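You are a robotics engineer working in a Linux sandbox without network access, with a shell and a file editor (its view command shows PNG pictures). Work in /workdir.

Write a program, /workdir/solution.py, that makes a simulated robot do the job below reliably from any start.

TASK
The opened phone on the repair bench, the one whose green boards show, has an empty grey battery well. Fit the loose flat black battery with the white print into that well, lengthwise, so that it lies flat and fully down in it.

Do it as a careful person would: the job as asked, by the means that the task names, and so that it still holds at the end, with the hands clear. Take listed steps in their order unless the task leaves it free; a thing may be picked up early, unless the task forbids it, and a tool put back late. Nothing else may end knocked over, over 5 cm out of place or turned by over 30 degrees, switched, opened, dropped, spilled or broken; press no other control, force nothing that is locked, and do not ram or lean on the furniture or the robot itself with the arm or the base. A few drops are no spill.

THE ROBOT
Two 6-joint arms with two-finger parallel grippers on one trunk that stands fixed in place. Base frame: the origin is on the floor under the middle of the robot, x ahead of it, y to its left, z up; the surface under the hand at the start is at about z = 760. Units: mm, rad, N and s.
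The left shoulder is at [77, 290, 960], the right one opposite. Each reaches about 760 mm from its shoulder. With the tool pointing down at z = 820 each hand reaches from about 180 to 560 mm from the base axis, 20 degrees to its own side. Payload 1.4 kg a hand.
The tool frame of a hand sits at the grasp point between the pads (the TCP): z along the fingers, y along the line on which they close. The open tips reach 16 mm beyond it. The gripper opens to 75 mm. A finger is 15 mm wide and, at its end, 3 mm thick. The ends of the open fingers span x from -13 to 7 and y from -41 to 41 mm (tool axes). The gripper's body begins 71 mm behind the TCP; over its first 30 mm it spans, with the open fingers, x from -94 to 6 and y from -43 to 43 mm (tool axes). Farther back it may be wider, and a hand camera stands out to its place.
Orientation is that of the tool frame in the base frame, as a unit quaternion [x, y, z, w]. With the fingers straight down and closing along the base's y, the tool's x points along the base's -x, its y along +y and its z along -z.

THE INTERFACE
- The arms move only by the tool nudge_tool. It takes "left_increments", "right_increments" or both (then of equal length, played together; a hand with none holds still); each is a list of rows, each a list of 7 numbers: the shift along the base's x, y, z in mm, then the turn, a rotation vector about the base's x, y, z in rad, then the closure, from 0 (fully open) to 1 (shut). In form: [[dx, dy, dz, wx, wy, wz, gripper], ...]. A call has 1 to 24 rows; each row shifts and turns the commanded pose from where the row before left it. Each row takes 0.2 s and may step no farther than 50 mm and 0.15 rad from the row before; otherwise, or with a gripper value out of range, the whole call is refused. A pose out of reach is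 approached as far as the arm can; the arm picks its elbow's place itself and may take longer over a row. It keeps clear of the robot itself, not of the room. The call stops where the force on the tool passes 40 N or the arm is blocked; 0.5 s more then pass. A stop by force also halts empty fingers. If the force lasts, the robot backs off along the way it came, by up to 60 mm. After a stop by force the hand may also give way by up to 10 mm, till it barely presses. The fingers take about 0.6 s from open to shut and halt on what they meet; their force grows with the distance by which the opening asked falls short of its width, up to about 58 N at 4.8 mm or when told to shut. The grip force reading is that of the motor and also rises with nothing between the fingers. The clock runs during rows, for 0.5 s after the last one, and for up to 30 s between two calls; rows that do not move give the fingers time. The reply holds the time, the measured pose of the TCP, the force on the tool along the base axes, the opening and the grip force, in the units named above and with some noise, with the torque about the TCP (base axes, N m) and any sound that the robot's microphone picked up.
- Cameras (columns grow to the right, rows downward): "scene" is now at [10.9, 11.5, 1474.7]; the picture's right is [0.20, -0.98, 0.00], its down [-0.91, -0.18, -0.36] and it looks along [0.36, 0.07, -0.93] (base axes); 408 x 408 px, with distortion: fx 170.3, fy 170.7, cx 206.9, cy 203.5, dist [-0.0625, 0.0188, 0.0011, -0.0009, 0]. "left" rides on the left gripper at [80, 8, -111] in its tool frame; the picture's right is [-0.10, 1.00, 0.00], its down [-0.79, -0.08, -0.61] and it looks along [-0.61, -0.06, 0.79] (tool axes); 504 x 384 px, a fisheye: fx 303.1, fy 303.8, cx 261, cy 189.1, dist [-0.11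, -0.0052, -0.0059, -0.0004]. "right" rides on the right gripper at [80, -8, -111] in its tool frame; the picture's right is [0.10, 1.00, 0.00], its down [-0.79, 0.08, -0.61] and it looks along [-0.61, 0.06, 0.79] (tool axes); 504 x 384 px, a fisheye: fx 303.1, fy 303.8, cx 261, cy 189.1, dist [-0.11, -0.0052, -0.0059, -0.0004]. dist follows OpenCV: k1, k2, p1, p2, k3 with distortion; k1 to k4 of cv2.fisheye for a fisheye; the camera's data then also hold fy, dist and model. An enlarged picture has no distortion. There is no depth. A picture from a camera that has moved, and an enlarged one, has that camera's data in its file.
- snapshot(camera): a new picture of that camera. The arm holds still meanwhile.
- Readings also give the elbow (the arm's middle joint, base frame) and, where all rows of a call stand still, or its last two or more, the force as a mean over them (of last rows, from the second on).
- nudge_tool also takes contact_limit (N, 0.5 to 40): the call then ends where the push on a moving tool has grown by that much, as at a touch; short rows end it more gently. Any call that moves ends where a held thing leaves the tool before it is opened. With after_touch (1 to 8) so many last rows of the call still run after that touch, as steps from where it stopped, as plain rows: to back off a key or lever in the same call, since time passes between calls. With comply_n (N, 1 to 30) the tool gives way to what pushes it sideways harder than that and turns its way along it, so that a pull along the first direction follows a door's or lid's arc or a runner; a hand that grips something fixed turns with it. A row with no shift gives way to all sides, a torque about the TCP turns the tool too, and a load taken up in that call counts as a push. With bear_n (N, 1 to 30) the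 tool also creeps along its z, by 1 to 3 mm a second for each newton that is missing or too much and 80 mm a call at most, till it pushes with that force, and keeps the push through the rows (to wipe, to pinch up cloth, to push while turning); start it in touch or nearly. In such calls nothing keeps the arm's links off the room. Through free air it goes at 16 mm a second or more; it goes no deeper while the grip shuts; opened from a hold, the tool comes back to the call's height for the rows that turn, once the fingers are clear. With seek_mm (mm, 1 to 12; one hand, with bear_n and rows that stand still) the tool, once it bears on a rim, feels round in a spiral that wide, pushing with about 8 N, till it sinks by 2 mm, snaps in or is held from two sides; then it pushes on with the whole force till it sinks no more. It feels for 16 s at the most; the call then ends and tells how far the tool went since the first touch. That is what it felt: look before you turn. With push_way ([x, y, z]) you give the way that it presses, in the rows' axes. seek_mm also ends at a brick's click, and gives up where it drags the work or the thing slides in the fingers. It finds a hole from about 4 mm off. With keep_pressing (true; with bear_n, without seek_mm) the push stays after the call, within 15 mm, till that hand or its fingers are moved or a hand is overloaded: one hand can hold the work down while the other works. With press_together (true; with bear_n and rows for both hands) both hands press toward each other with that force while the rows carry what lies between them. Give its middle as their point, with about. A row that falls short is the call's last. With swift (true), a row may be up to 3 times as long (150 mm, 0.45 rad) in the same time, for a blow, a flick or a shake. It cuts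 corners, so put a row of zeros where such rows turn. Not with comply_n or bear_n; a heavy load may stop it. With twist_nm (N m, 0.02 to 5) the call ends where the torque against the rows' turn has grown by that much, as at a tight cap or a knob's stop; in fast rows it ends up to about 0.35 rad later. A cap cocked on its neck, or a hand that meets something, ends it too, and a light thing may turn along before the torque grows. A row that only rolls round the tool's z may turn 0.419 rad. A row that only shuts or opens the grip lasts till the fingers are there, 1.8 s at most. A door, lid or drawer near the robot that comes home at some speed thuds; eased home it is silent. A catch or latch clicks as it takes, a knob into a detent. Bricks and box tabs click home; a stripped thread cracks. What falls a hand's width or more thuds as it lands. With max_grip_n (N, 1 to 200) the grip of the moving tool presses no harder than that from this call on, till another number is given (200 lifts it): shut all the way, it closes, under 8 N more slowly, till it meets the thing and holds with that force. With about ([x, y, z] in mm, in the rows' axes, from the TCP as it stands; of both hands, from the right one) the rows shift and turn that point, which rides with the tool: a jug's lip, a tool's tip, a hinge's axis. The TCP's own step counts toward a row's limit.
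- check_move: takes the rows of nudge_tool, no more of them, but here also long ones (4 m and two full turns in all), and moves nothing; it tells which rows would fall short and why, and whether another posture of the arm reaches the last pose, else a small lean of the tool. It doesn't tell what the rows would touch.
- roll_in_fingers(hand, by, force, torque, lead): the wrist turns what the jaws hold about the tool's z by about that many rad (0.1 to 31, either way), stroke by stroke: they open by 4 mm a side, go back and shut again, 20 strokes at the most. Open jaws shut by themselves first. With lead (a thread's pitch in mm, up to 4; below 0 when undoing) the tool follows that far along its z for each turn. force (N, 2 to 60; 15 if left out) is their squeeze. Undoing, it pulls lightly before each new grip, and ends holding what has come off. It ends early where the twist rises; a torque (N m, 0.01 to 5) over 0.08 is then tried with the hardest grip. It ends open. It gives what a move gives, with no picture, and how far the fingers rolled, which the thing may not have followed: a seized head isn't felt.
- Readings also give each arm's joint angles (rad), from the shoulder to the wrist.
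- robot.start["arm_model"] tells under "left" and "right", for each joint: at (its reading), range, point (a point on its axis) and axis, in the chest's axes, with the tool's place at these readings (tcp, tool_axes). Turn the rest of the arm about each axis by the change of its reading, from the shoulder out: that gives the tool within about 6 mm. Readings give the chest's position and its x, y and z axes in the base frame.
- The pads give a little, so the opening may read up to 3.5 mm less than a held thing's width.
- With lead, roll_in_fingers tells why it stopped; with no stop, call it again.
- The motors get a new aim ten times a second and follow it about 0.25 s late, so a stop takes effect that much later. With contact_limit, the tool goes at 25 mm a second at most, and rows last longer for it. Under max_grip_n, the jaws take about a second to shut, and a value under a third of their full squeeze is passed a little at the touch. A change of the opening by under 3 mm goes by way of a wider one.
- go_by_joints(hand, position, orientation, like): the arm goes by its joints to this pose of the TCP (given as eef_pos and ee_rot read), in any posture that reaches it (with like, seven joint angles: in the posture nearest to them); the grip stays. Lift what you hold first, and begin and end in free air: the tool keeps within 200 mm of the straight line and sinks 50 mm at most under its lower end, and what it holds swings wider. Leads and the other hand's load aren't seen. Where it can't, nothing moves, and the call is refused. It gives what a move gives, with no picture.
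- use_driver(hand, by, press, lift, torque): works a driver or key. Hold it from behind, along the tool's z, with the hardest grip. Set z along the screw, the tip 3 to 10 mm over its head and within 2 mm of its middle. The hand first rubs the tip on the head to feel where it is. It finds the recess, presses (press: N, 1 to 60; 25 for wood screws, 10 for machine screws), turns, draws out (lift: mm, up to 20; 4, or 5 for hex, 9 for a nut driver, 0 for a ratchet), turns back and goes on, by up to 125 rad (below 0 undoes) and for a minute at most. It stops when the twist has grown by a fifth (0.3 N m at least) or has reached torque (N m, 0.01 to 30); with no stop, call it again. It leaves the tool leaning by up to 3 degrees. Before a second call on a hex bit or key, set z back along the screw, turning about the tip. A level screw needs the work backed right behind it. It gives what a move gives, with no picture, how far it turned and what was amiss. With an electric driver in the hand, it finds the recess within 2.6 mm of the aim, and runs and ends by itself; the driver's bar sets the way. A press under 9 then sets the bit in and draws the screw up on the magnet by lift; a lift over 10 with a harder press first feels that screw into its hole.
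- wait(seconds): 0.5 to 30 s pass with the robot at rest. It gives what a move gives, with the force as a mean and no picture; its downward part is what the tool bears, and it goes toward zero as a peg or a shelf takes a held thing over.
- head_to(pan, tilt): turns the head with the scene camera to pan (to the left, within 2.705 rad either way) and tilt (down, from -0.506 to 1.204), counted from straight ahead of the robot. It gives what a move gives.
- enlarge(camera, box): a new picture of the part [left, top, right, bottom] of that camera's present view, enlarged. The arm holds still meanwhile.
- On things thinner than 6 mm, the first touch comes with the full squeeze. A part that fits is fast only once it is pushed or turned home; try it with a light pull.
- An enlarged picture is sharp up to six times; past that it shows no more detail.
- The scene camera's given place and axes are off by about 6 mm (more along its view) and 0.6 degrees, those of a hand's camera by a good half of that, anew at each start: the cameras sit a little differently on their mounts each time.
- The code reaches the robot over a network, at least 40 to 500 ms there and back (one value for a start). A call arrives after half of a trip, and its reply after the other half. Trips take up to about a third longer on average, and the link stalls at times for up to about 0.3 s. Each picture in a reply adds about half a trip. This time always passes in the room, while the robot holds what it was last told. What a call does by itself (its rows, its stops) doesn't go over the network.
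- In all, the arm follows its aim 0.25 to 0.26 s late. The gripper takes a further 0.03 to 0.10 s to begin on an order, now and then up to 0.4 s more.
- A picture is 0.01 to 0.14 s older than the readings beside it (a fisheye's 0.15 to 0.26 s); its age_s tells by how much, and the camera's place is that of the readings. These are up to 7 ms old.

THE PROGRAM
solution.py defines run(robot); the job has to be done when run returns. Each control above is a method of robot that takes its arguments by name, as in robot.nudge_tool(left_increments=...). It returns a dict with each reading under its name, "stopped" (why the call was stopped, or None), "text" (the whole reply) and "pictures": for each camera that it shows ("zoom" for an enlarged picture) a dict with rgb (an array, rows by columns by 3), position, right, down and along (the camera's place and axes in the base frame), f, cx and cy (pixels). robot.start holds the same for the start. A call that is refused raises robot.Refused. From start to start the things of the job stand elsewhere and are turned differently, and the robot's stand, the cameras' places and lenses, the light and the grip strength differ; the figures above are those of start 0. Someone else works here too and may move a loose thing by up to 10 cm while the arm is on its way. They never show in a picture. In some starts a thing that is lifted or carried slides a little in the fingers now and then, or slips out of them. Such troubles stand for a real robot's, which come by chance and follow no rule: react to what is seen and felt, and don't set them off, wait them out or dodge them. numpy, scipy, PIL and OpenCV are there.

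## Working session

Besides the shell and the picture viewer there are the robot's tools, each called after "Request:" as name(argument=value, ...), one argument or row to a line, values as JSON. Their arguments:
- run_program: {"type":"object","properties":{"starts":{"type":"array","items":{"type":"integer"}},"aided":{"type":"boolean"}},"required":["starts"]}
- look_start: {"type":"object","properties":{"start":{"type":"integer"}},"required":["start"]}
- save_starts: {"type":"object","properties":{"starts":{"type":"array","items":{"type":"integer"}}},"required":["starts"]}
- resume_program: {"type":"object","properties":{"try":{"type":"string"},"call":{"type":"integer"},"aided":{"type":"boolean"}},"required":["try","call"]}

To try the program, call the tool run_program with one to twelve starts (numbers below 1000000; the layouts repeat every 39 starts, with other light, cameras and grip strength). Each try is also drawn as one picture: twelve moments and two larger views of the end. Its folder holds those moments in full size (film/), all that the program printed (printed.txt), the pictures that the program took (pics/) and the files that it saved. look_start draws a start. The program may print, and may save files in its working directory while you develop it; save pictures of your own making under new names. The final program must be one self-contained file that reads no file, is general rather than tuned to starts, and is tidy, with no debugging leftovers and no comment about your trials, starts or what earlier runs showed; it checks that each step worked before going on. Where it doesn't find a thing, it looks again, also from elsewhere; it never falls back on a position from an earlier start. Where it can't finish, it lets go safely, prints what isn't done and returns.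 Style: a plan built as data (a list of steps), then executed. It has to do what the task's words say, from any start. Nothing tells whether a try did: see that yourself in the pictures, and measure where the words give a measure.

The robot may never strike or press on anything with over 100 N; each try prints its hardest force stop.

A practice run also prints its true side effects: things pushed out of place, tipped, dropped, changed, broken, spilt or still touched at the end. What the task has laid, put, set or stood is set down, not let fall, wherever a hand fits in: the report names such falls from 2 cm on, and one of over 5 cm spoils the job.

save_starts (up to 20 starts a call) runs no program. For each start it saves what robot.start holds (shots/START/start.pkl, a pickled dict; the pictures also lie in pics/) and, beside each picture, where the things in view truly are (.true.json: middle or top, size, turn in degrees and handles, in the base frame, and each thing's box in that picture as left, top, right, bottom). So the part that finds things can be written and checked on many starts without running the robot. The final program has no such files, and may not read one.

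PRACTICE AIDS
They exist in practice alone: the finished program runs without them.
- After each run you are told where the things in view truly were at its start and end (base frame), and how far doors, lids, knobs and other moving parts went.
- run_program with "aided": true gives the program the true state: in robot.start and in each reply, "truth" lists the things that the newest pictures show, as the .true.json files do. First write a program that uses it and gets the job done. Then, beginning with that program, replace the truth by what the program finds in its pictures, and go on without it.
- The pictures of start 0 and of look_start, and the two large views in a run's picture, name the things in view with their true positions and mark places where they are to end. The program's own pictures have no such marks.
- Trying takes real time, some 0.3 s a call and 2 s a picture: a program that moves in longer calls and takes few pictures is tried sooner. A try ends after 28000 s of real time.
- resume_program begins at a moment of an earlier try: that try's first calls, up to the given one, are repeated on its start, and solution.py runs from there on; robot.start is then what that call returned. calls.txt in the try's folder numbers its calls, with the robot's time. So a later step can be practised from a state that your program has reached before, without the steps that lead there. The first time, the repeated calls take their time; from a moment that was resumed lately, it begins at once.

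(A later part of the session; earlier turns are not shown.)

View /workdir/v/a.png

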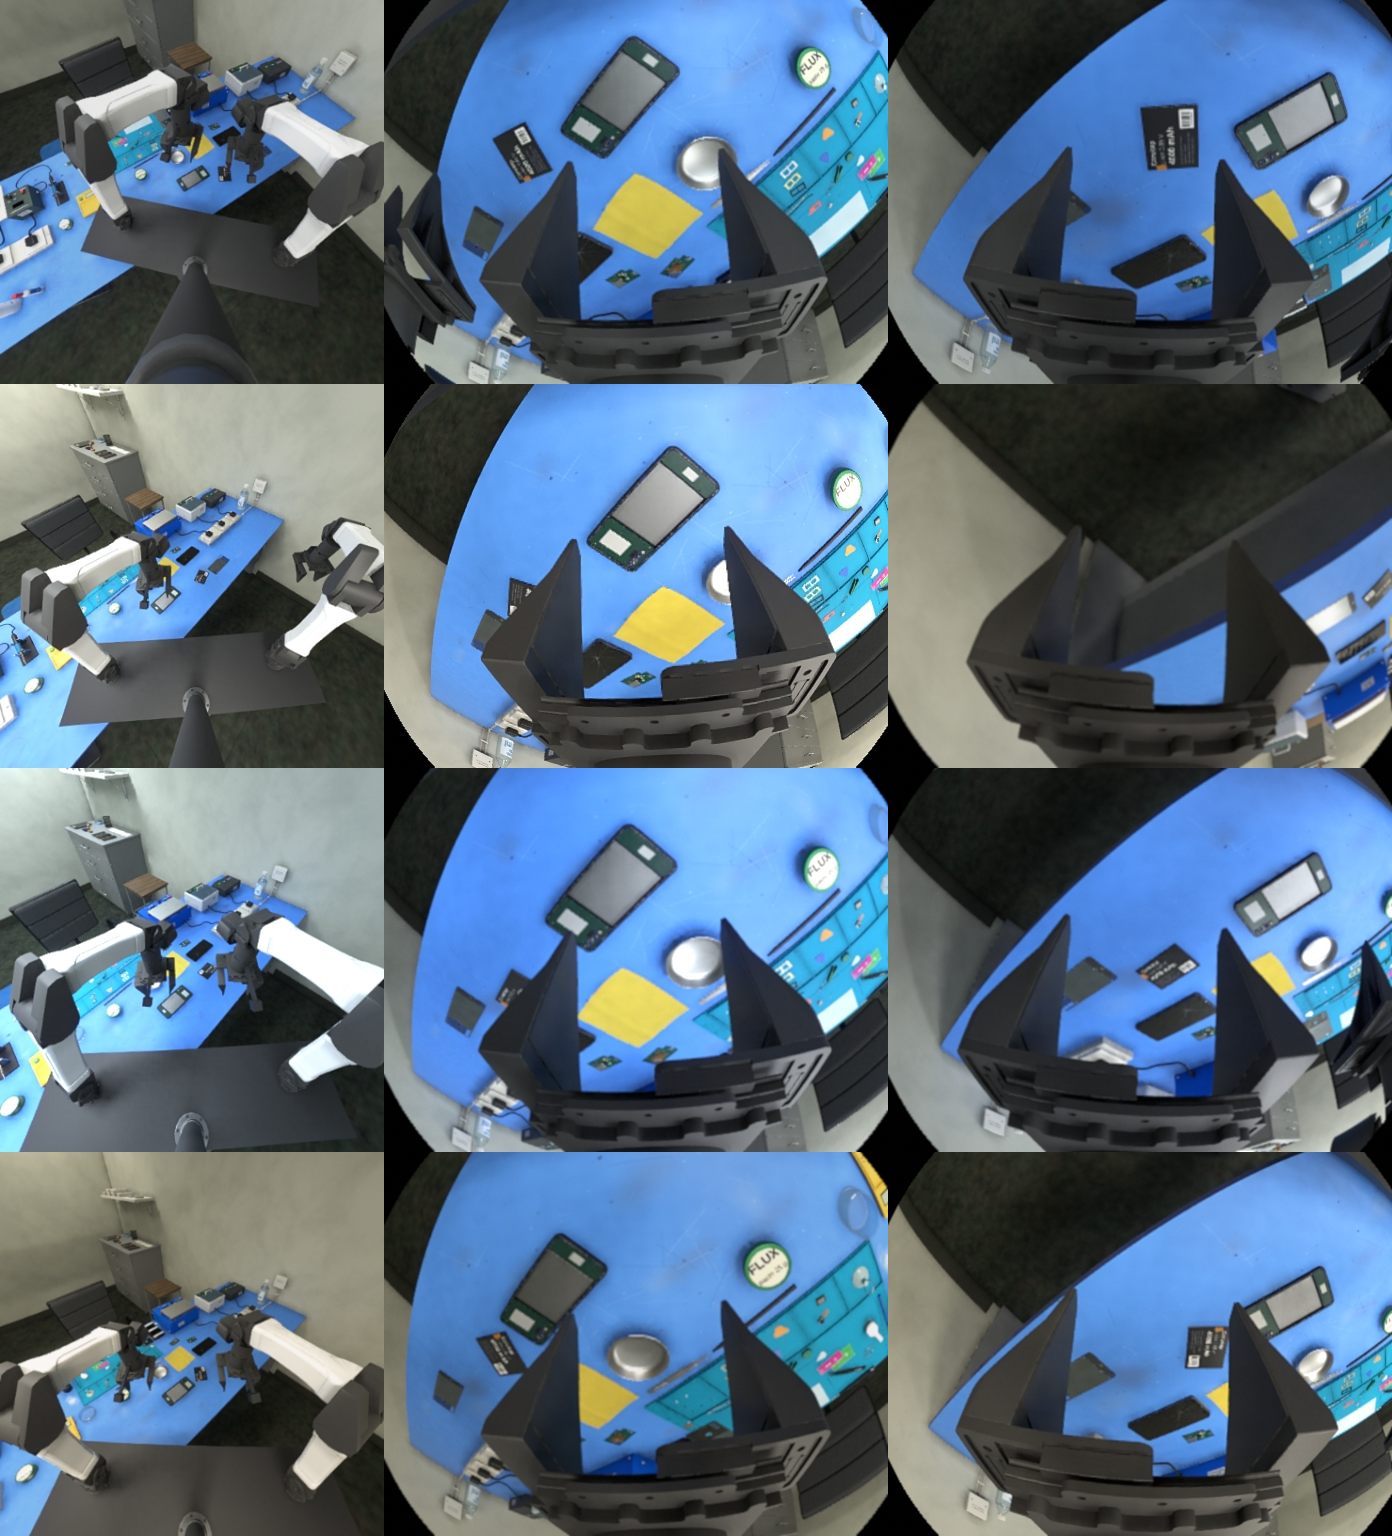

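View /workdir/v/b.png

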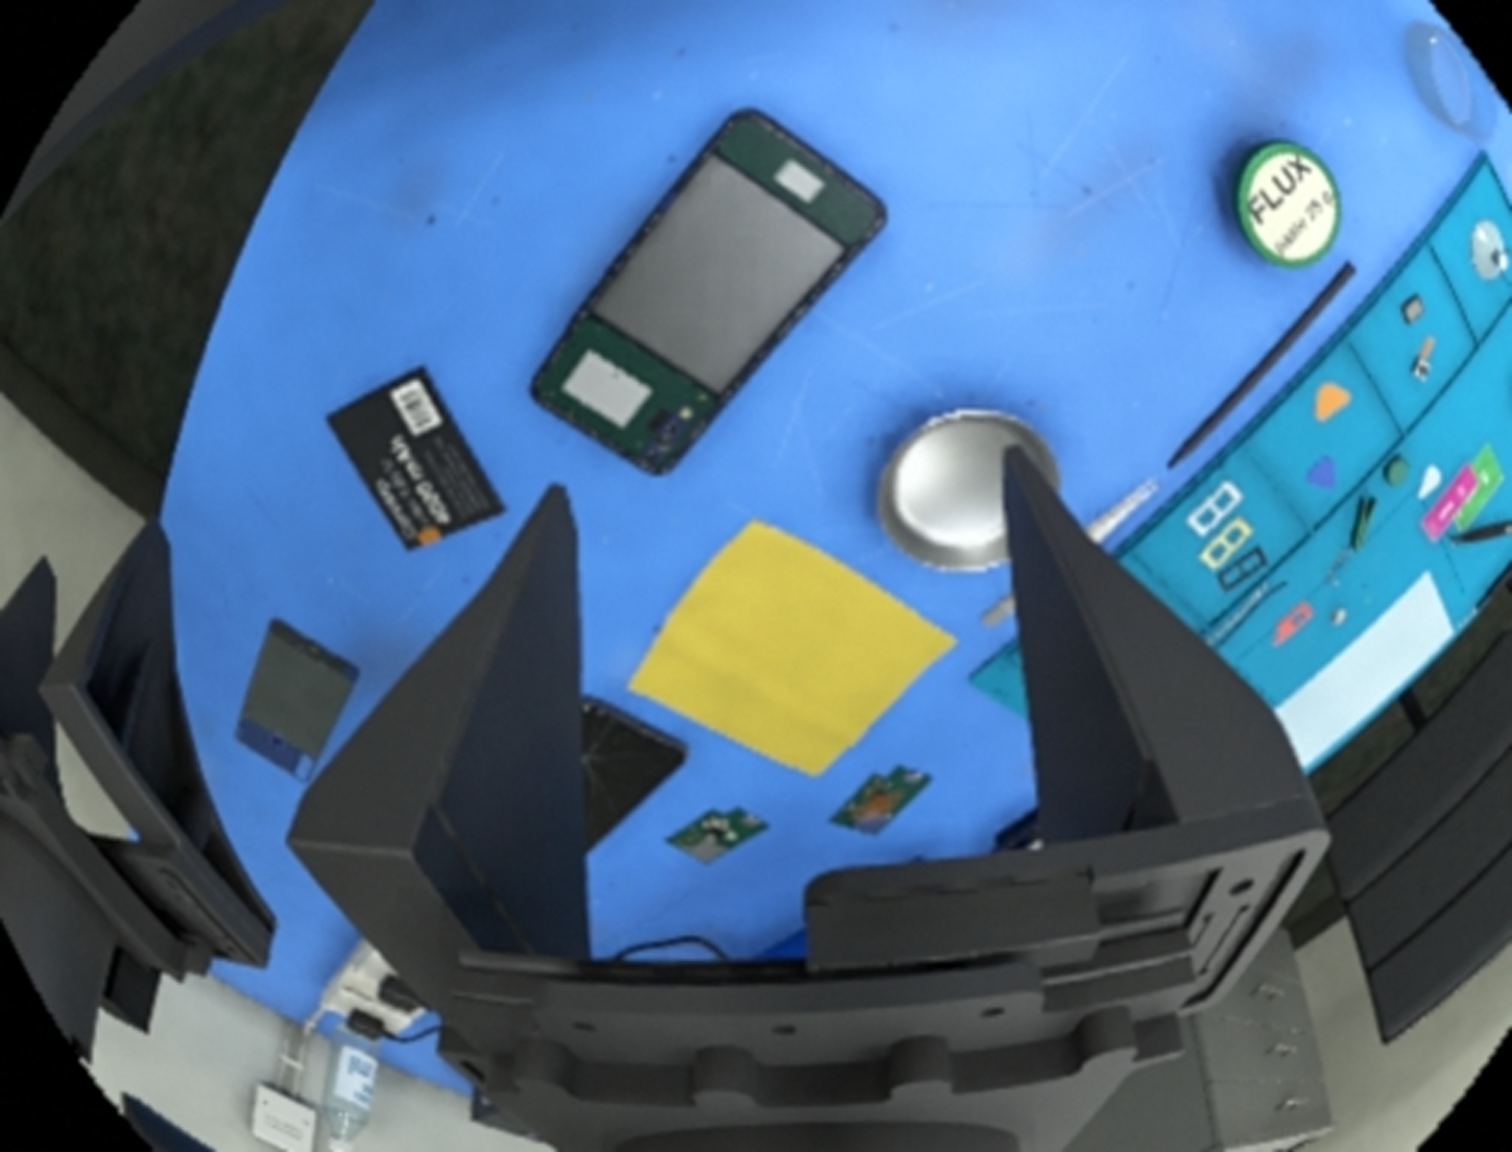

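```bash
cd /workdir; cat > kin.py <<'E'
import numpy as np
from scipy.spatial.transform import Rotation as Rot
from scipy.optimize import least_squares
class Arm:
    def __init__(s,m,chest):
        s.at=np.array(m['at']);s.rng=np.array(m['range']);s.pt=np.array(m['point'])+chest;s.ax=np.array(m['axis'])
        s.tcp=np.array(m['tcp'])+chest;s.R=np.array(m['tool_axes']).T
        s.idx=[i for i in range(7) if s.rng[i,1]>s.rng[i,0]]
    def fk(s,q):
        p=s.tcp.copy();R=s.R.copy()
        for i in s.idx[::-1]:
            r=Rot.from_rotvec(s.ax[i]/np.linalg.norm(s.ax[i])*(q[i]-s.at[i])).as_matrix()
            p=s.pt[i]+r@(p-s.pt[i]);R=r@R
        return p,R
    def ik(s,p,R,q0=None):
        q0=s.at.copy() if q0 is None else q0
        def f(x):
            q=np.zeros(7);q[s.idx]=x
            a,B=s.fk(q)
            return np.r_[a-p,200*Rot.from_matrix(B@R.T).as_rotvec()]
        best=None
        for j in (-1.5,0,1.5):
            x0=q0[s.idx].copy();x0[-1]=j
            r=least_squares(f,x0,bounds=(s.rng[s.idx,0],s.rng[s.idx,1]))
            if best is None or r.cost<best.cost:best=r
        return best.x,np.linalg.norm(best.fun)
def down(yaw,pitch=0):
    return Rot.from_euler('z',yaw,degrees=True).as_matrix()@np.diag([-1,1,-1.])@Rot.from_euler('y',pitch,degrees=True).as_matrix()
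E
cat > t3.py <<'E'
import json,pickle,numpy as np
from kin import *
np.set_printoptions(precision=2,suppress=True,linewidth=200)
s=pickle.load(open('shots/0/start.pkl','rb'))
A={h:Arm(s['arm_model'][h],np.array(s['chest position'])) for h in('left','right')}
seen=set()
for i in range(39):
    th={}
    for c in ['scene','left','right']:
        for t in json.load(open(f'shots/{i}/pics/000_{c}.true.json'))['things']: th.setdefault(t['name'],t)
    b=th['fitted battery'];w=th['phone battery well']
    out=[]
    for h in ('right','left'):
      for f in (0,180):
        y=(b['yaw']+f+180)%360-180
        q,e=A[h].ik(np.array([*b['centre'][:2],776]),down(y))
        out.append(f"{h[0]}{y:5.0f}: e{e:4.0f} el{q[2]:.2f} j6 {q[5]:5.2f}")
    print(i,b['centre'][:2],' | '.join(out))
    k=tuple(w['top'])
    seen.add(k)
for k in seen:
    for h in A:
        for y in (135,-45):
            print(k,h,y,[ (lambda r:(round(r[1]),round(float(r[0][2]),2),round(float(r[0][5]),2)))(A[h].ik(np.array([k[0],k[1],785]),down(y,p))) for p in(-10,0,10)])
E
python3 t3.py
```

```text
0 [402.0, -56.0] r -167: e 101 el1.75 j6 -2.06 | r   13: e   0 el1.31 j6  0.36 | l -167: e   0 el1.22 j6 -2.03 | l   13: e   0 el0.73 j6  0.96
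1 [510.0, -70.0] r  -27: e   0 el0.36 j6  0.88 | r  153: e  11 el1.13 j6 -2.06 | l  -27: e  59 el0.24 j6  0.21 | l  153: e 146 el0.24 j6 -2.06
2 [537.0, -100.0] r  138: e   0 el0.96 j6 -1.93 | r  -42: e   3 el0.24 j6  1.06 | l  138: e 187 el0.24 j6  2.06 | l  -42: e  85 el0.24 j6 -0.03
3 [437.0, -150.0] r  156: e  32 el1.81 j6 -2.06 | r  -24: e   0 el1.47 j6  0.73 | l  156: e 104 el0.24 j6 -2.06 | l  -24: e  59 el0.24 j6  0.44
4 [474.0, -37.0] r   44: e   0 el0.24 j6 -0.19 | r -136: e 141 el1.25 j6  2.06 | l   44: e   5 el0.24 j6  1.37 | l -136: e   0 el0.45 j6 -1.61
5 [518.0, -13.0] r    9: e  31 el0.24 j6  0.38 | r -171: e 109 el0.72 j6 -2.06 | l    9: e  35 el0.24 j6  0.72 | l -171: e  46 el0.40 j6 -2.06
6 [448.0, -113.0] r   87: e   0 el1.36 j6 -0.98 | r  -93: e   0 el1.64 j6  1.98 | l   87: e  38 el0.24 j6  2.06 | l  -93: e  41 el0.24 j6 -0.77
7 [517.0, -77.0] r  -96: e   0 el1.09 j6  2.05 | r   84: e   0 el0.30 j6 -0.94 | l  -96: e  53 el0.24 j6 -0.96 | l   84: e  24 el0.24 j6  2.06
8 [438.0, -180.0] r   45: e   0 el1.48 j6 -0.43 | r -135: e  84 el1.88 j6  2.06 | l   45: e  47 el0.24 j6  1.65 | l -135: e  53 el0.24 j6 -1.42
9 [417.0, -51.0] r  -56: e   0 el1.48 j6  1.49 | r  124: e   0 el1.47 j6 -1.45 | l  -56: e   7 el0.24 j6 -0.18 | l  124: e 142 el1.16 j6  2.06
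10 [450.0, -166.0] r   56: e   0 el1.40 j6 -0.59 | r -124: e  58 el1.78 j6  2.06 | l   56: e  40 el0.24 j6  1.81 | l -124: e  56 el0.24 j6 -1.26
11 [484.0, -52.0] r  118: e   0 el1.01 j6 -1.44 | r  -62: e   0 el1.05 j6  1.52 | l  118: e 112 el0.47 j6  2.06 | l  -62: e  37 el0.24 j6 -0.37
12 [526.0, -96.0] r -144: e 140 el1.08 j6  2.06 | r   36: e  12 el0.24 j6 -0.20 | l -144: e  44 el0.24 j6 -1.77 | l   36: e  57 el0.24 j6  1.30
13 [608.0, -100.0] r  -47: e  43 el0.24 j6  1.13 | r  133: e  22 el0.24 j6 -1.91 | l  -47: e 119 el0.24 j6 -0.19 | l  133: e 176 el0.24 j6  2.06
14 [476.0, -107.0] r   97: e   0 el1.21 j6 -1.17 | r  -83: e   0 el1.41 j6  1.79 | l   97: e  64 el0.24 j6  2.06 | l  -83: e  53 el0.24 j6 -0.65
15 [461.0, -107.0] r    7: e   0 el1.09 j6  0.30 | r -173: e 115 el1.59 j6 -2.06 | l    7: e  42 el0.24 j6  0.88 | l -173: e  20 el0.24 j6 -2.06
16 [453.0, -156.0] r  174: e  90 el1.75 j6 -2.06 | r   -6: e   0 el1.33 j6  0.41 | l  174: e  56 el0.24 j6 -2.06 | l   -6: e  64 el0.24 j6  0.74
17 [487.0, -69.0] r   71: e   0 el0.72 j6 -0.69 | r -109: e  46 el1.30 j6  2.06 | l   71: e  10 el0.24 j6  1.88 | l -109: e  31 el0.24 j6 -1.14
18 [566.0, -97.0] r  -36: e  23 el0.24 j6  0.96 | r  144: e   0 el0.64 j6 -2.06 | l  -36: e  98 el0.24 j6  0.04 | l  144: e 192 el0.24 j6 -2.06
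19 [542.0, -146.0] r -135: e  94 el1.13 j6  2.06 | r   45: e   8 el0.24 j6 -0.44 | l -135: e  78 el0.24 j6 -1.60 | l   45: e  80 el0.24 j6  1.52
20 [432.0, -127.0] r   60: e   0 el1.41 j6 -0.56 | r -120: e  63 el1.79 j6  2.06 | l   60: e  13 el0.24 j6  1.83 | l -120: e  31 el0.24 j6 -1.19
21 [409.0, -98.0] r    4: e   0 el1.44 j6  0.41 | r -176: e  89 el1.84 j6 -2.06 | l    4: e  15 el0.24 j6  0.87 | l -176: e  16 el0.88 j6 -2.06
22 [485.0, -54.0] r  144: e   0 el1.20 j6 -1.90 | r  -36: e   0 el0.83 j6  1.07 | l  144: e 170 el0.24 j6 -2.06 | l  -36: e  41 el0.24 j6  0.06
23 [481.0, -86.0] r   16: e   0 el0.76 j6  0.18 | r -164: e 141 el1.40 j6 -2.06 | l   16: e  39 el0.24 j6  0.98 | l -164: e  10 el0.24 j6 -2.06
24 [445.0, -115.0] r  148: e   0 el1.67 j6 -2.04 | r  -32: e   0 el1.37 j6  0.92 | l  148: e 136 el0.24 j6 -2.06 | l  -32: e  48 el0.24 j6  0.25
25 [524.0, -69.0] r  -11: e  13 el0.24 j6  0.61 | r  169: e  63 el1.02 j6 -2.06 | l  -11: e  63 el0.24 j6  0.47 | l  169: e 101 el0.24 j6 -2.06
26 [467.0, -100.0] r   25: e   0 el0.99 j6  0.02 | r -155: e 167 el1.52 j6 -2.06 | l   25: e  34 el0.24 j6  1.16 | l -155: e  15 el0.24 j6 -1.86
27 [512.0, -156.0] r  -49: e   0 el1.03 j6  1.08 | r  131: e   0 el1.33 j6 -1.89 | l  -49: e  97 el0.24 j6 -0.07 | l  131: e 186 el0.24 j6  2.06
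28 [556.0, -169.0] r -110: e   8 el1.06 j6  2.06 | r   70: e   4 el0.24 j6 -0.90 | l -110: e 106 el0.24 j6 -1.17 | l   70: e  85 el0.24 j6  1.98
29 [513.0, -148.0] r  -51: e   0 el1.01 j6  1.13 | r  129: e   0 el1.28 j6 -1.84 | l  -51: e  94 el0.24 j6 -0.11 | l  129: e 177 el0.24 j6  2.06
30 [518.0, -104.0] r  -14: e   0 el0.24 j6  0.60 | r  166: e  63 el1.20 j6 -2.06 | l  -14: e  74 el0.24 j6  0.47 | l  166: e 105 el0.24 j6 -2.06
31 [440.0, -106.0] r   81: e   0 el1.36 j6 -0.86 | r  -99: e   8 el1.68 j6  2.06 | l   81: e  19 el0.24 j6  2.06 | l  -99: e  32 el0.24 j6 -0.87
32 [543.0, -133.0] r -109: e  18 el1.08 j6  2.06 | r   71: e   4 el0.24 j6 -0.84 | l -109: e  85 el0.24 j6 -1.16 | l   71: e  63 el0.24 j6  1.95
33 [465.0, -107.0] r -175: e 110 el1.57 j6 -2.06 | r    5: e   0 el1.06 j6  0.33 | l -175: e  28 el0.24 j6 -2.06 | l    5: e  44 el0.24 j6  0.84
34 [467.0, -180.0] r -144: e 110 el1.72 j6  2.06 | r   36: e   0 el1.27 j6 -0.31 | l -144: e  59 el0.24 j6 -1.62 | l   36: e  64 el0.24 j6  1.47
35 [511.0, -126.0] r   51: e   0 el0.66 j6 -0.48 | r -129: e  84 el1.32 j6  2.06 | l   51: e  54 el0.24 j6  1.61 | l -129: e  58 el0.24 j6 -1.46
36 [441.0, -105.0] r  166: e  47 el1.69 j6 -2.06 | r  -14: e   0 el1.30 j6  0.65 | l  166: e  80 el0.24 j6 -2.06 | l  -14: e  38 el0.24 j6  0.54
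37 [473.0, -46.0] r -158: e 146 el1.29 j6 -2.06 | r   22: e   0 el0.52 j6  0.15 | l -158: e   0 el0.70 j6 -1.99 | l   22: e  18 el0.24 j6  1.02
38 [527.0, -166.0] r  -62: e   0 el0.99 j6  1.27 | r  118: e   0 el1.17 j6 -1.69 | l  -62: e 107 el0.24 j6 -0.30 | l  118: e 151 el0.24 j6  2.06
(409.0, 30.0, 762.0) left 135 [(154, 1.4, 2.06), (148, 1.61, 2.06), (143, 1.78, 2.06)]
(409.0, 30.0, 762.0) left -45 [(0, 1.42, -0.12), (0, 1.1, -0.12), (0, 0.59, -0.11)]
(409.0, 30.0, 762.0) right 135 [(0, 1.14, -1.57), (0, 1.13, -1.51), (0, 1.11, -1.45)]
(409.0, 30.0, 762.0) right -45 [(0, 1.13, 1.51), (0, 1.11, 1.45), (0, 1.06, 1.39)]
(373.0, 65.0, 762.0) left 135 [(146, 1.75, 2.06), (139, 1.92, 2.06), (132, 2.07, 2.06)]
(373.0, 65.0, 762.0) left -45 [(0, 1.73, -0.13), (0, 1.48, -0.13), (0, 1.19, -0.12)]
(373.0, 65.0, 762.0) right 135 [(0, 1.13, -1.46), (0, 1.09, -1.4), (0, 1.02, -1.34)]
(373.0, 65.0, 762.0) right -45 [(0, 1.13, 1.62), (0, 1.15, 1.56), (0, 1.14, 1.5)]
(373.0, 136.0, 762.0) left 135 [(116, 1.97, 2.06), (107, 2.11, 2.06), (99, 2.25, 2.06)]
(373.0, 136.0, 762.0) left -45 [(0, 1.94, -0.29), (0, 1.72, -0.27), (0, 1.49, -0.25)]
(373.0, 136.0, 762.0) right 135 [(3, 0.24, -1.38), (8, 0.24, -1.33), (15, 0.24, -1.29)]
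(373.0, 136.0, 762.0) right -45 [(3, 0.24, 1.71), (0, 0.35, 1.65), (0, 0.48, 1.6)]
(338.0, 101.0, 762.0) left 135 [(135, 2.04, 2.06), (126, 2.19, 2.06), (118, 2.33, 2.06)]
(338.0, 101.0, 762.0) left -45 [(0, 1.99, -0.15), (0, 1.78, -0.15), (0, 1.55, -0.13)]
(338.0, 101.0, 762.0) right 135 [(0, 1.06, -1.36), (0, 0.97, -1.3), (0, 0.84, -1.25)]
(338.0, 101.0, 762.0) right -45 [(0, 1.07, 1.72), (0, 1.12, 1.66), (0, 1.16, 1.6)]
(409.0, 101.0, 762.0) left 135 [(127, 1.69, 2.06), (120, 1.85, 2.06), (113, 2.0, 2.06)]
(409.0, 101.0, 762.0) left -45 [(0, 1.67, -0.25), (0, 1.42, -0.24), (0, 1.12, -0.22)]
(409.0, 101.0, 762.0) right 135 [(0, 0.26, -1.47), (3, 0.24, -1.42), (7, 0.24, -1.37)]
(409.0, 101.0, 762.0) right -45 [(0, 0.28, 1.61), (0, 0.41, 1.56), (0, 0.36, 1.5)]
(444.0, 65.0, 762.0) left 135 [(137, 1.35, 2.06), (131, 1.55, 2.06), (125, 1.72, 2.06)]
(444.0, 65.0, 762.0) left -45 [(0, 1.36, -0.23), (0, 1.02, -0.22), (1, 0.37, -0.2)]
(444.0, 65.0, 762.0) right 135 [(0, 0.41, -1.57), (0, 0.4, -1.51), (1, 0.24, -1.46)]
(444.0, 65.0, 762.0) right -45 [(0, 0.41, 1.52), (0, 0.24, 1.46), (3, 0.24, 1.41)]
```

```bash
cd /workdir; cat > solution.py <<'E'
import numpy as np, pickle
from scipy.spatial.transform import Rotation as Rot
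np.set_printoptions(precision=2,suppress=True,linewidth=200)
def down(yaw,pitch=0):
    return Rot.from_euler('z',yaw,degrees=True).as_matrix()@np.diag([-1,1,-1.])@Rot.from_euler('y',pitch,degrees=True).as_matrix()
def run(robot):
    log=[]
    st={'r':robot.start}
    def pose(r): return np.array(r['right_eef_pos']),Rot.from_quat(r['right_ee_rot']).as_matrix()
    cmd=list(pose(robot.start))
    def rec(tag,r):
        log.append((tag,r)); 
        if 'right_eef_pos' in r:
            st['r']=r
            p,R=pose(r)
            print(tag,'t',r['time_s'],'pos',p,'err',p-cmd[0],np.degrees(Rot.from_matrix(R@cmd[1].T).as_rotvec()),'F',r['right_wrist_force'],r['stopped'],list(r['pictures']))
        return r
    def go(tag,p,R,g=0,n=None,**k):
        d=np.array(p)-cmd[0];w=Rot.from_matrix(R@cmd[1].T).as_rotvec()
        n=n or int(max(1,np.ceil(max(np.linalg.norm(d)/25,np.linalg.norm(w)/0.12))))
        r=robot.nudge_tool(right_increments=[[*(d/n),*(w/n),g]]*n,**k)
        cmd[0]=np.array(p,float);cmd[1]=R
        return rec(tag,r)
    T={t['name']:t for t in robot.start['truth']}
    b=T['fitted battery'];w=T['phone battery well']
    r=robot.nudge_tool(left_increments=[[-5,30,5,0,0,0,0]]*8);print(r['text'])
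    R=down(b['yaw']+180)
    for z in (900,830,795):
        go('b%d'%z,[*b['centre'][:2],z],R)
        r=rec('snap',robot.snapshot(camera='right'))
        r=rec('zoom',robot.enlarge(camera='right',box=[130,60,390,260]))
        print({k:(v if k!='rgb' else v.shape) for k,v in r['pictures']['zoom'].items()})
    print(r['text'])
    p=cmd[0].copy()
    for d in [(0,0,0),(1,0,0),(1,0,0),(1,0,0),(1,0,0),(-1,0,0),(-1,0,0),(-1,0,0),(-1,0,0),(-1,0,0),(-1,0,0),(0,1,0),(0,1,0),(0,1,0),(0,1,0),(0,-1,0),(0,-1,0),(0,-1,0),(0,-1,0),(0,0,1),(0,0,1),(0,0,1),(0,0,1),(0,0,5),(0,0,5)]:
        p=p+d
        go(str(d),p,R)
    go('up',[*b['centre'][:2],850],R)
    R=down(-45)
    for z in (880,830,800):
        go('w%d'%z,[*w['top'][:2],z],R)
        r=rec('snap',robot.snapshot(camera='right'))
        r=rec('zoom',robot.enlarge(camera='right',box=[100,30,420,280]))
    pickle.dump((robot.start,log),open('log.pkl','wb'))
E
```

```text
(no output)
```

Request:
run_program(
  starts=[0],
  aided=true,
)

```text
start 0: the program ran to its end; ended at 37 s after 45 calls; force stops 0; side effects: none; picture: runs/003_start0/film.png
truly, at the start (base frame, mm): fitted battery middle [402.0, -56.0, 762.0], turned -167.0 degrees; phone battery well top [338.0, 101.0, 762.0], turned 135.0 degrees; opened phone middle [346.0, 92.0, 763.0], turned 135.0 degrees; steel parts dish middle [445.0, 198.0, 768.0], turned 135.0 degrees; flux tin lid middle [308.0, 350.0, 776.0], turned 135.0 degrees; flux tin middle [308.0, 350.0, 768.0], turned 135.0 degrees; straight tweezers leg middle [501.0, 243.0, 764.0], turned to -0.0 degrees (shut 0.0, open 2.0); straight tweezers middle [494.0, 252.0, 761.0], turned 133.0 degrees; inner cover middle [559.0, -219.0, 761.0], turned 135.0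 degrees; nylon spudger middle [394.0, 351.0, 762.0], turned 137.0 degrees; yellow screen cloth middle [547.0, 105.0, 761.0]; SIM card tray middle [474.0, 331.0, 764.0], turned 136.0 degrees; SIM card tray middle [496.0, 342.0, 764.0], turned 138.0 degrees; opening pick middle [414.0, 399.0, 763.0], turned -175.0 degrees; cracked screen glass middle [636.0, -35.0, 769.0], turned -134.0 degrees; cracked phone middle [636.0, -35.0, 764.0], turned -134.0 degrees
truly, at the end (base frame, mm): fitted battery middle [402.0, -56.0, 762.0], turned -167.0 degrees; phone battery well top [338.0, 101.0, 762.0], turned 135.0 degrees; opened phone middle [346.0, 92.0, 763.0], turned 135.0 degrees; steel parts dish middle [445.0, 198.0, 768.0], turned 135.0 degrees; yellow screen cloth middle [547.0, 105.0, 761.0]; straight tweezers leg middle [501.0, 243.0, 764.0], turned to -0.0 degrees (shut 0.0, open 2.0); straight tweezers middle [494.0, 252.0, 761.0], turned 133.0 degrees; flux tin lid middle [308.0, 350.0, 776.0], turned 135.0 degrees; flux tin middle [308.0, 350.0, 768.0], turned 135.0 degrees; nylon spudger middle [394.0, 351.0, 762.0], turned 137.0 degrees; SIM card tray middle [474.0, 331.0, 764.0], turned 136.0 degrees; SIM card tray middle [496.0, 342.0, 764.0], turned 138.0 degrees; glass dish middle [212.0, 481.0, 775.0], turned 135.0 degrees; speaker module middle [359.0, 450.0, 765.0], turned 125.0 degrees; opening pick middle [414.0, 399.0, 763.0], turned -175.0 degrees; suction cup middle [315.0, 523.0, 781.0], turned 165.0 degrees
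truly, parts that move: straight tweezers leg turns from 0 (shut) to 2 (open) degrees: -0 at the start, -0 to -0 on the way, -0 at the end
26] F [1.3, 2.3, 1.2] None []
(-1, 0, 0) t 14.0 pos [404.9 -53.2 798. ] err [0.9 2.8 3. ] [ 0.27 -0.32 -0.26] F [-0.1, 0.8, 1.4] None []
(-1, 0, 0) t 14.9 pos [403.8 -53.3 797.5] err [0.8 2.7 2.5] [ 0.25 -0.2  -0.26] F [3.8, 1.3, 0.4] None []
(-1, 0, 0) t 15.8 pos [402.3 -55.  794.8] err [ 0.3  1.  -0.2] [ 0.11  0.01 -0.03] F [5.6, 5.4, 0.2] None []
(-1, 0, 0) t 16.7 pos [401.5 -55.  794.3] err [ 0.5  1.  -0.7] [0.1  0.13 0.1 ] F [2.5, 1.7, 0.0] None []
(-1, 0, 0) t 17.6 pos [400.  -55.5 792.7] err [ 0.   0.5 -2.3] [-0.04  0.34  0.1 ] F [3.1, 2.8, -1.0] None []
(0, 1, 0) t 18.5 pos [400.  -55.5 792.7] err [ 0.  -0.5 -2.3] [-0.04  0.34  0.1 ] F [3.2, 2.3, -0.3] None []
(0, 1, 0) t 19.4 pos [399.6 -55.1 792.7] err [-0.4 -1.1 -2.3] [-0.04  0.34  0.21] F [0.6, 0.1, -1.7] None []
(0, 1, 0) t 20.2 pos [399.  -54.6 792.8] err [-1.  -1.6 -2.2] [-0.04  0.34  0.21] F [0.5, 0.0, -0.3] None []
(0, 1, 0) t 21.1 pos [399.7 -54.3 793.5] err [-0.3 -2.3 -1.5] [-0.04  0.34  0.21] F [-2.6, -0.3, -0.2] None []
(0, -1, 0) t 22.0 pos [399.9 -54.4 793.6] err [-0.1 -1.4 -1.4] [-0.03  0.23  0.21] F [-0.1, -0.2, 0.2] None []
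(0, -1, 0) t 22.9 pos [400.2 -54.7 793.7] err [ 0.2 -0.7 -1.3] [-0.03  0.23  0.21] F [0.9, 0.0, 0.8] None []
(0, -1, 0) t 23.8 pos [400.3 -55.  793.2] err [ 0.3  0.  -1.8] [0.09 0.24 0.1 ] F [0.3, -0.1, 1.2] None []
(0, -1, 0) t 24.7 pos [400.4 -55.1 793.4] err [ 0.4  0.9 -1.6] [0.1  0.13 0.1 ] F [2.5, 1.7, -0.5] None []
(0, 0, 1) t 25.6 pos [400.4 -55.1 793.4] err [ 0.4  0.9 -2.6] [0.1  0.13 0.1 ] F [2.7, 1.9, 0.6] None []
(0, 0, 1) t 26.5 pos [400.3 -55.8 793.2] err [ 0.3  0.2 -3.8] [-0.03  0.23  0.1 ] F [4.1, 3.1, -2.9] None []
(0, 0, 1) t 27.4 pos [399.6 -55.7 793.1] err [-0.4  0.3 -4.9] [-0.04  0.34  0.1 ] F [3.8, 2.0, -1.0] None []
(0, 0, 1) t 28.3 pos [399.3 -56.7 793.6] err [-0.7 -0.7 -5.4] [-0.17  0.44  0.1 ] F [1.7, 1.6, -1.1] None []
(0, 0, 5) t 29.2 pos [397.5 -57.1 796.3] err [-2.5 -1.1 -7.7] [-0.43  0.76  0.1 ] F [1.3, 0.4, -2.0] None []
(0, 0, 5) t 30.1 pos [396.7 -58.4 800. ] err [-3.3 -2.4 -9. ] [-0.59  1.09  0.1 ] F [1.0, -0.1, -3.6] None []
up t 31.1 pos [399.3 -56.7 842.1] err [-2.7 -0.7 -7.9] [-0.45  0.87  0.1 ] F [2.7, 1.6, -1.7] None []
w880 t 33.6 pos [338.8 100.2 883. ] err [ 0.8 -0.8  3. ] [ 0.42 -0.18  0.44] F [-7.7, -8.8, -2.8] None []
w830 t 35.2 pos [339.7 102.1 837.1] err [1.7 1.1 7.1] [ 0.8  -0.46  0.18] F [3.8, 5.0, 1.6] None []
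w800 t 36.7 pos [339.5 102.8 807.2] err [1.5 1.8 7.2] [ 0.8  -0.46  0.18] F [0.2, -0.2, 1.8] None []
```

```bash
cd /workdir; ls runs/003_start0 runs/003_start0/pics; head -c 4500 runs/003_start0/printed.txt
```

```text
runs/003_start0:
calls.txt
film
film.png
log.pkl
pics
printed.txt
solution.py

runs/003_start0/pics:
000_left.json
000_left.png
000_right.json
000_right.png
000_scene.json
000_scene.png
003_right.json
003_right.png
004_zoom.json
004_zoom.png
007_right.json
007_right.png
008_zoom.json
008_zoom.png
010_right.json
010_right.png
011_zoom.json
011_zoom.png
044_right.json
044_right.png
045_zoom.json
045_zoom.png
047_right.json
047_right.png
048_zoom.json
048_zoom.png
050_right.json
050_right.png
051_zoom.json
051_zoom.png
time_s: 2.2
left_eef_pos: [268.0, 365.2, 1031.2]
left_ee_rot: [0.0, 1.0, 0.0, -0.004]
left_wrist_force: [-1.6, -1.9, -2.6]
left_ft_torque: [0.09, -0.03, 0.06]
left_width: 74.9
left_grip_force: 0.0
left_joint angles: [-0.253, -0.023, 0.0, 1.644, 1.525, 1.573, -0.253]
left_elbow: [74.7, 303.1, 1223.7]
right_eef_pos: [319.4, -94.5, 954.3]
right_ee_rot: [-0.001, 1.0, 0.003, 0.0]
right_wrist_force: [-0.5, -0.1, -0.3]
right_ft_torque: [-0.03, 0.03, -0.03]
right_width: 74.9
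right_grip_force: 0.0
right_joint angles: [0.593, 0.363, 0.0, 1.496, 1.278, 1.566, 0.592]
right_elbow: [151.8, -236.6, 1205.5]
left joints allow a turn about the tool's z of: [0.873, -1.571]
chest position: [0.1, -0.0, 960.0]
chest axes: [[1.0, 0.0, 0.0], [0.0, 1.0, 0.0], [0.0, 0.0, 1.0]]
head pan, tilt: [0.201, 1.201]
b900 t 3.9 pos [399.5 -54.2 903.5] err [-2.5  1.8  3.5] [ 0.25 -0.2  -0.37] F [-10.2, -6.1, -2.3] None []
{'position': array([ 321.8,  -80.3, 1014.7]), 'right': array([-0.31,  0.95,  0.  ]), 'down': array([0.75, 0.24, 0.62]), 'along': array([ 0.59,  0.2 , -0.79]), 'f': 484.1, 'cx': 254.2, 'cy': 313.1, 'age_s': 0.2, 'rgb': (504, 504, 3)}
b830 t 5.7 pos [401.8 -52.8 836.6] err [-0.2  3.2  6.6] [ 0.41 -0.53 -0.26] F [-1.2, 0.5, 2.0] None []
{'position': array([323.1, -79.3, 947.4]), 'right': array([-0.31,  0.95,  0.  ]), 'down': array([0.75, 0.24, 0.62]), 'along': array([ 0.59,  0.2 , -0.78]), 'f': 484.1, 'cx': 254.2, 'cy': 313.1, 'age_s': 0.207, 'rgb': (504, 504, 3)}
b795 t 7.3 pos [402.6 -52.7 801.2] err [0.6 3.3 6.2] [ 0.41 -0.53 -0.26] F [0.1, 0.9, 2.8] None []
{'position': array([324. , -79. , 911.8]), 'right': array([-0.31,  0.95,  0.  ]), 'down': array([0.75, 0.24, 0.62]), 'along': array([ 0.59,  0.2 , -0.78]), 'f': 484.1, 'cx': 254.2, 'cy': 313.1, 'age_s': 0.194, 'rgb': (504, 504, 3)}
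1.60 times; it has an f, cx and cy of its own
(0, 0, 0) t 8.6 pos [402.6 -52.7 801. ] err [0.6 3.3 6. ] [ 0.41 -0.53 -0.26] F [-1.3, 0.9, 1.7] None []
(1, 0, 0) t 9.5 pos [401.8 -52.9 799.7] err [-1.2  3.1  4.7] [ 0.27 -0.32 -0.26] F [-3.9, -1.4, 0.6] None []
(1, 0, 0) t 10.4 pos [401.9 -53.5 798.5] err [-2.1  2.5  3.5] [ 0.14 -0.21 -0.26] F [-8.3, -4.2, 1.1] None []
(1, 0, 0) t 11.3 pos [403.3 -53.4 798. ] err [-1.7  2.6  3. ] [ 0.24 -0.09 -0.26] F [-5.3, -2.3, 1.0] None []
(1, 0, 0) t 12.3 pos [404.7 -53.5 798.1] err [-1.3  2.5  3.1] [ 0.25 -0.2  -0.26] F [-5.2, -2.4, 0.3] None []
(-1, 0, 0) t 13.2 pos [405.  -53.1 798.2] err [0.  2.9 3.2] [ 0.27 -0.32 -0.26] F [1.3, 2.3, 1.2] None []
(-1, 0, 0) t 14.0 pos [404.9 -53.2 798. ] err [0.9 2.8 3. ] [ 0.27 -0.32 -0.26] F [-0.1, 0.8, 1.4] None []
(-1, 0, 0) t 14.9 pos [403.8 -53.3 797.5] err [0.8 2.7 2.5] [ 0.25 -0.2  -0.26] F [3.8, 1.3, 0.4] None []
(-1, 0, 0) t 15.8 pos [402.3 -55.  794.8] err [ 0.3  1.  -0.2] [ 0.11  0.01 -0.03] F [5.6, 5.4, 0.2] None []
(-1, 0, 0) t 16.7 pos [401.5 -55.  794.3] err [ 0.5  1.  -0.7] [0.1  0.13 0.1 ] F [2.5, 1.7, 0.0] None []
(-1, 0, 0) t 17.6 pos [400.  -55.5 792.7] err [ 0.   0.5 -2.3] [-0.04  0.34  0.1 ] F [3.1, 2.8, -1.0] None []
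(0, 1, 0) t 18.5 pos [400.  -55.5 792.7] err [ 0.  -0.5 -2.3] [-0.04  0.34  0.1 ] F [3.2, 2.3, -0.3] None []
(0, 1, 0) t 19.4 pos [399.6 -55.1 792.7] err [-0.4 -1.1 -2.3] [-0.04  0.34  0.21] F [0.6, 0.1, -1.7] None []
(0, 1, 0) t 20.2 pos [399.  -54.6 792.8] err [-1.  -1.6 -2.2] [-0.04  0.34  0.21] F [0.5, 0.0, -0.3] None []
(0, 1, 0) t 21.1 pos [399.7 -54.3 793.5] err [-0.3 -2.3 -1.5] [-0.04  0.34  0.21] F [-2.6, -0.3, -0.2] None []
(0, -1, 0) t 22.0 pos [399.9 -54.4 793.6] err [-0.1 -1.4 -1.4] [-0.03  0.23  0.21] F [-0.1, -0.2, 0.2] None []
(0, -1, 0) t 22.9 pos [400.2 -54.7 793.7] err [ 0.2 -0.7 -1.3] [-0.03  0.23  0.21] F [0.9, 0.0, 0.8] None []
(0, -1, 0) t 23.8 pos [400.3 -55.  793.2] err [ 0.3  0.  -1.8] [0.09 0.24 0.1 ] F [0.3, -0.1, 1.2] None []
(0, -1, 0) t 24.7 pos [400.4 -55.1 793.4] err [ 0.4  0.9 -1.6] [0.1  0.13 0.1 ] F [2.5, 1.7, -0.5] None []
(0, 0, 1) t 25.6 pos [400.4 -55.1 793.4] err [ 0.4  0.9 -2.6] [0.1  0.13 0.1 ] F [2.7, 1.9, 0.6] None []
(0, 0, 1) t 26.5 pos [400.3 -55.8 793.2] err [ 0.3  0.2 -3.8] [-0.03  0.23  0.1 ] F [4.1, 3.1, -2.9] None []
(0, 0, 1) t 27.4 pos [399.6 -55.7 793.1] err [-0.4  0.3 -4.9] [-0.04  0.34  0.1 ] F [3.8, 2.0, -1.0] None []
(0, 0, 1) t 28.3 pos [399.3 -56.7 793.6] err [-0.7 -0.7 -5.4] [-0.17  0.44  0.1 ] F [1.7, 1.6, -1.1] None []
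(0, 0, 5) t 29.2 pos [397.5 -57.1 796.3] err [-2.5 -1.1 -7.7] [-0.43  0.76  0.1 ] F [1.3, 0.4, -2.0] None []
(0, 0, 5) t 30.1 pos [396.7 -58.4 800. ] err [-3.3 -2.4
```

```bash
cd /workdir; cat > mont.py <<'E'
import sys,cv2,numpy as np
out=sys.argv[1];cols=int(sys.argv[2]);sz=int(sys.argv[3]);ims=[]
for f in sys.argv[4:]:
    im=cv2.imread(f);s=sz/max(im.shape[:2]);im=cv2.resize(im,None,fx=s,fy=s,interpolation=cv2.INTER_AREA if s<1 else cv2.INTER_CUBIC)
    cv2.putText(im,f.split('/')[-1][:-4],(3,14),0,0.45,(0,255,255),1)
    ims.append(im)
H=max(i.shape[0] for i in ims);W=max(i.shape[1] for i in ims)
ims=[cv2.copyMakeBorder(i,0,H-i.shape[0],0,W-i.shape[1],0) for i in ims]
while len(ims)%cols: ims.append(np.zeros_like(ims[0]))
cv2.imwrite(out,np.vstack([np.hstack(ims[i:i+cols]) for i in range(0,len(ims),cols)]))
E
python3 mont.py v/a.png 3 504 runs/003_start0/pics/*zoom.png; cat runs/003_start0/pics/051_zoom.json
```

```text
{"position": [275.4, 151.8, 918.0], "right": [0.6325, 0.7744, 0.0166], "down": [0.6069, -0.5086, 0.6108], "along": [0.4814, -0.3762, -0.7916], "f": 342.2, "cx": 254.1, "cy": 314.8, "age_s": 0.207}
```

View /workdir/v/a.png

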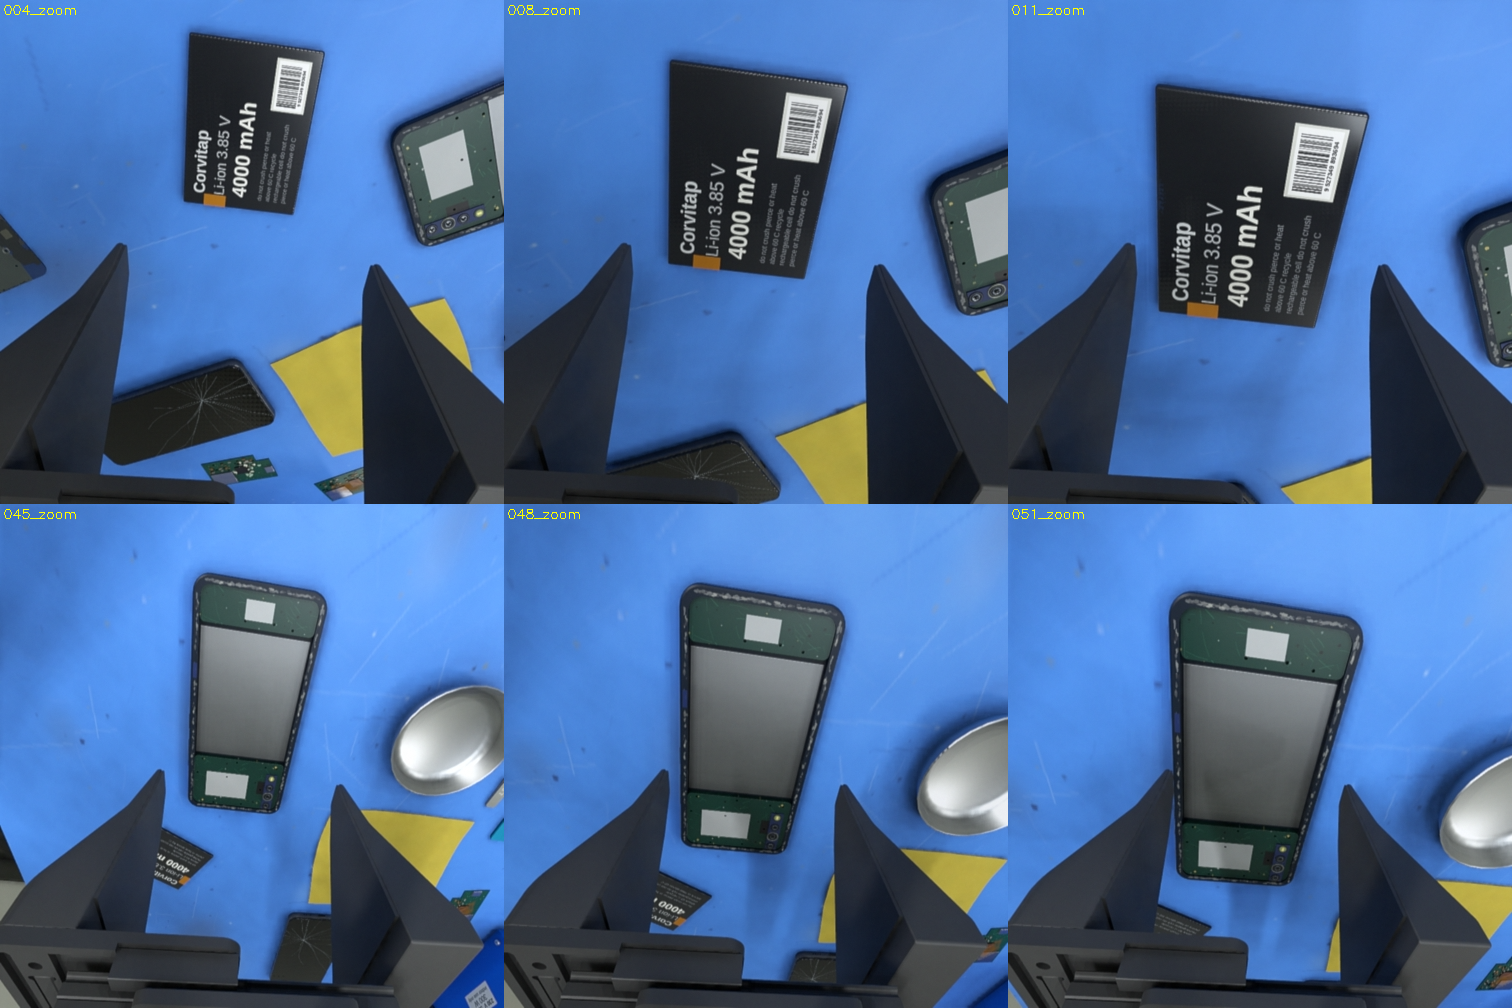

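```bash
cd /workdir; cat > xlib.py <<'E'
import numpy as np, pickle
from scipy.spatial.transform import Rotation as Rot
np.set_printoptions(precision=2,suppress=True,linewidth=200)
def down(yaw,pitch=0):
    return Rot.from_euler('z',yaw,degrees=True).as_matrix()@np.diag([-1,1,-1.])@Rot.from_euler('y',pitch,degrees=True).as_matrix()
class X:
    def __init__(s,robot,hand='right'):
        s.robot=robot;s.h=hand;s.log=[];s.r=robot.start;s.cmd=list(s.pose(robot.start));s.g=0
    def pose(s,r=None):
        r=r or s.r
        return np.array(r[s.h+'_eef_pos']),Rot.from_quat(r[s.h+'_ee_rot']).as_matrix()
    def rec(s,tag,r,quiet=False):
        s.log.append((tag,r))
        if s.h+'_eef_pos' in r:
            s.r=r;p,R=s.pose(r)
            if not quiet: print(tag,'t',r['time_s'],'pos',p,'err',p-s.cmd[0],np.degrees(Rot.from_matrix(R@s.cmd[1].T).as_rotvec()),'F',r[s.h+'_wrist_force'],'w',r[s.h+'_width'],r[s.h+'_grip_force'],r['stopped'])
        return r
    def rows(s,tag,rows,quiet=False,**k):
        r=s.robot.nudge_tool(**{s.h+'_increments':[[float(x) for x in a] for a in rows]},**k)
        for a in rows:
            s.cmd[0]=s.cmd[0]+a[:3];s.cmd[1]=Rot.from_rotvec(a[3:6]).as_matrix()@s.cmd[1]
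        return s.rec(tag,r,quiet)
    def go(s,tag,p,R,g=None,n=None,quiet=False,**k):
        if g is not None: s.g=g
        d=np.array(p)-s.cmd[0];w=Rot.from_matrix(R@s.cmd[1].T).as_rotvec()
        n=n or int(max(1,np.ceil(max(np.linalg.norm(d)/25,np.linalg.norm(w)/0.14))))
        return s.rows(tag,[[*(d/n),*(w/n),s.g]]*n,quiet,**k)
    def zoom(s,tag,box):
        return s.rec(tag,s.robot.enlarge(camera=s.h,box=[int(b) for b in box]),True)
    def snap(s,tag): return s.rec(tag,s.robot.snapshot(camera=s.h),True)
    def save(s): pickle.dump((s.robot.start,s.log),open('log.pkl','wb'))
E
cat xlib.py > solution.py; cat >> solution.py <<'E'
def run(robot):
    x=X(robot)
    T={t['name']:t for t in robot.start['truth']}
    b=T['fitted battery'];w=T['phone battery well']
    r=robot.nudge_tool(left_increments=[[-5,30,5,0,0,0,0]]*8)
    R=down(b['yaw']+180)
    x.go('b',[*b['centre'][:2],785],R)
    x.zoom('b_all',[170,70,370,270])
    x.zoom('b_near',[190,70,280,160])
    x.zoom('b_far',[180,150,270,240])
    x.go('close',x.cmd[0]+[0,0,20],R,g=1,n=6)
    x.zoom('closed',[215,150,305,240])
    x.go('up',[*b['centre'][:2],850],R,g=0)
    R=down(-45)
    x.go('w',[*w['top'][:2],800],R)
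    x.zoom('w_all',[150,40,390,280])
    x.zoom('w_near',[195,75,345,165])
    x.zoom('w_far',[195,170,325,260])
    R=down(45,-25)
    x.go('w2',[*w['top'][:2],800],R)
    x.snap('s')
    x.zoom('w2_all',[130,40,390,300])
    x.zoom('w2_l',[150,100,260,210])
    x.zoom('w2_r',[260,100,370,210])
    x.save()
E
```

```text
(no output)
```

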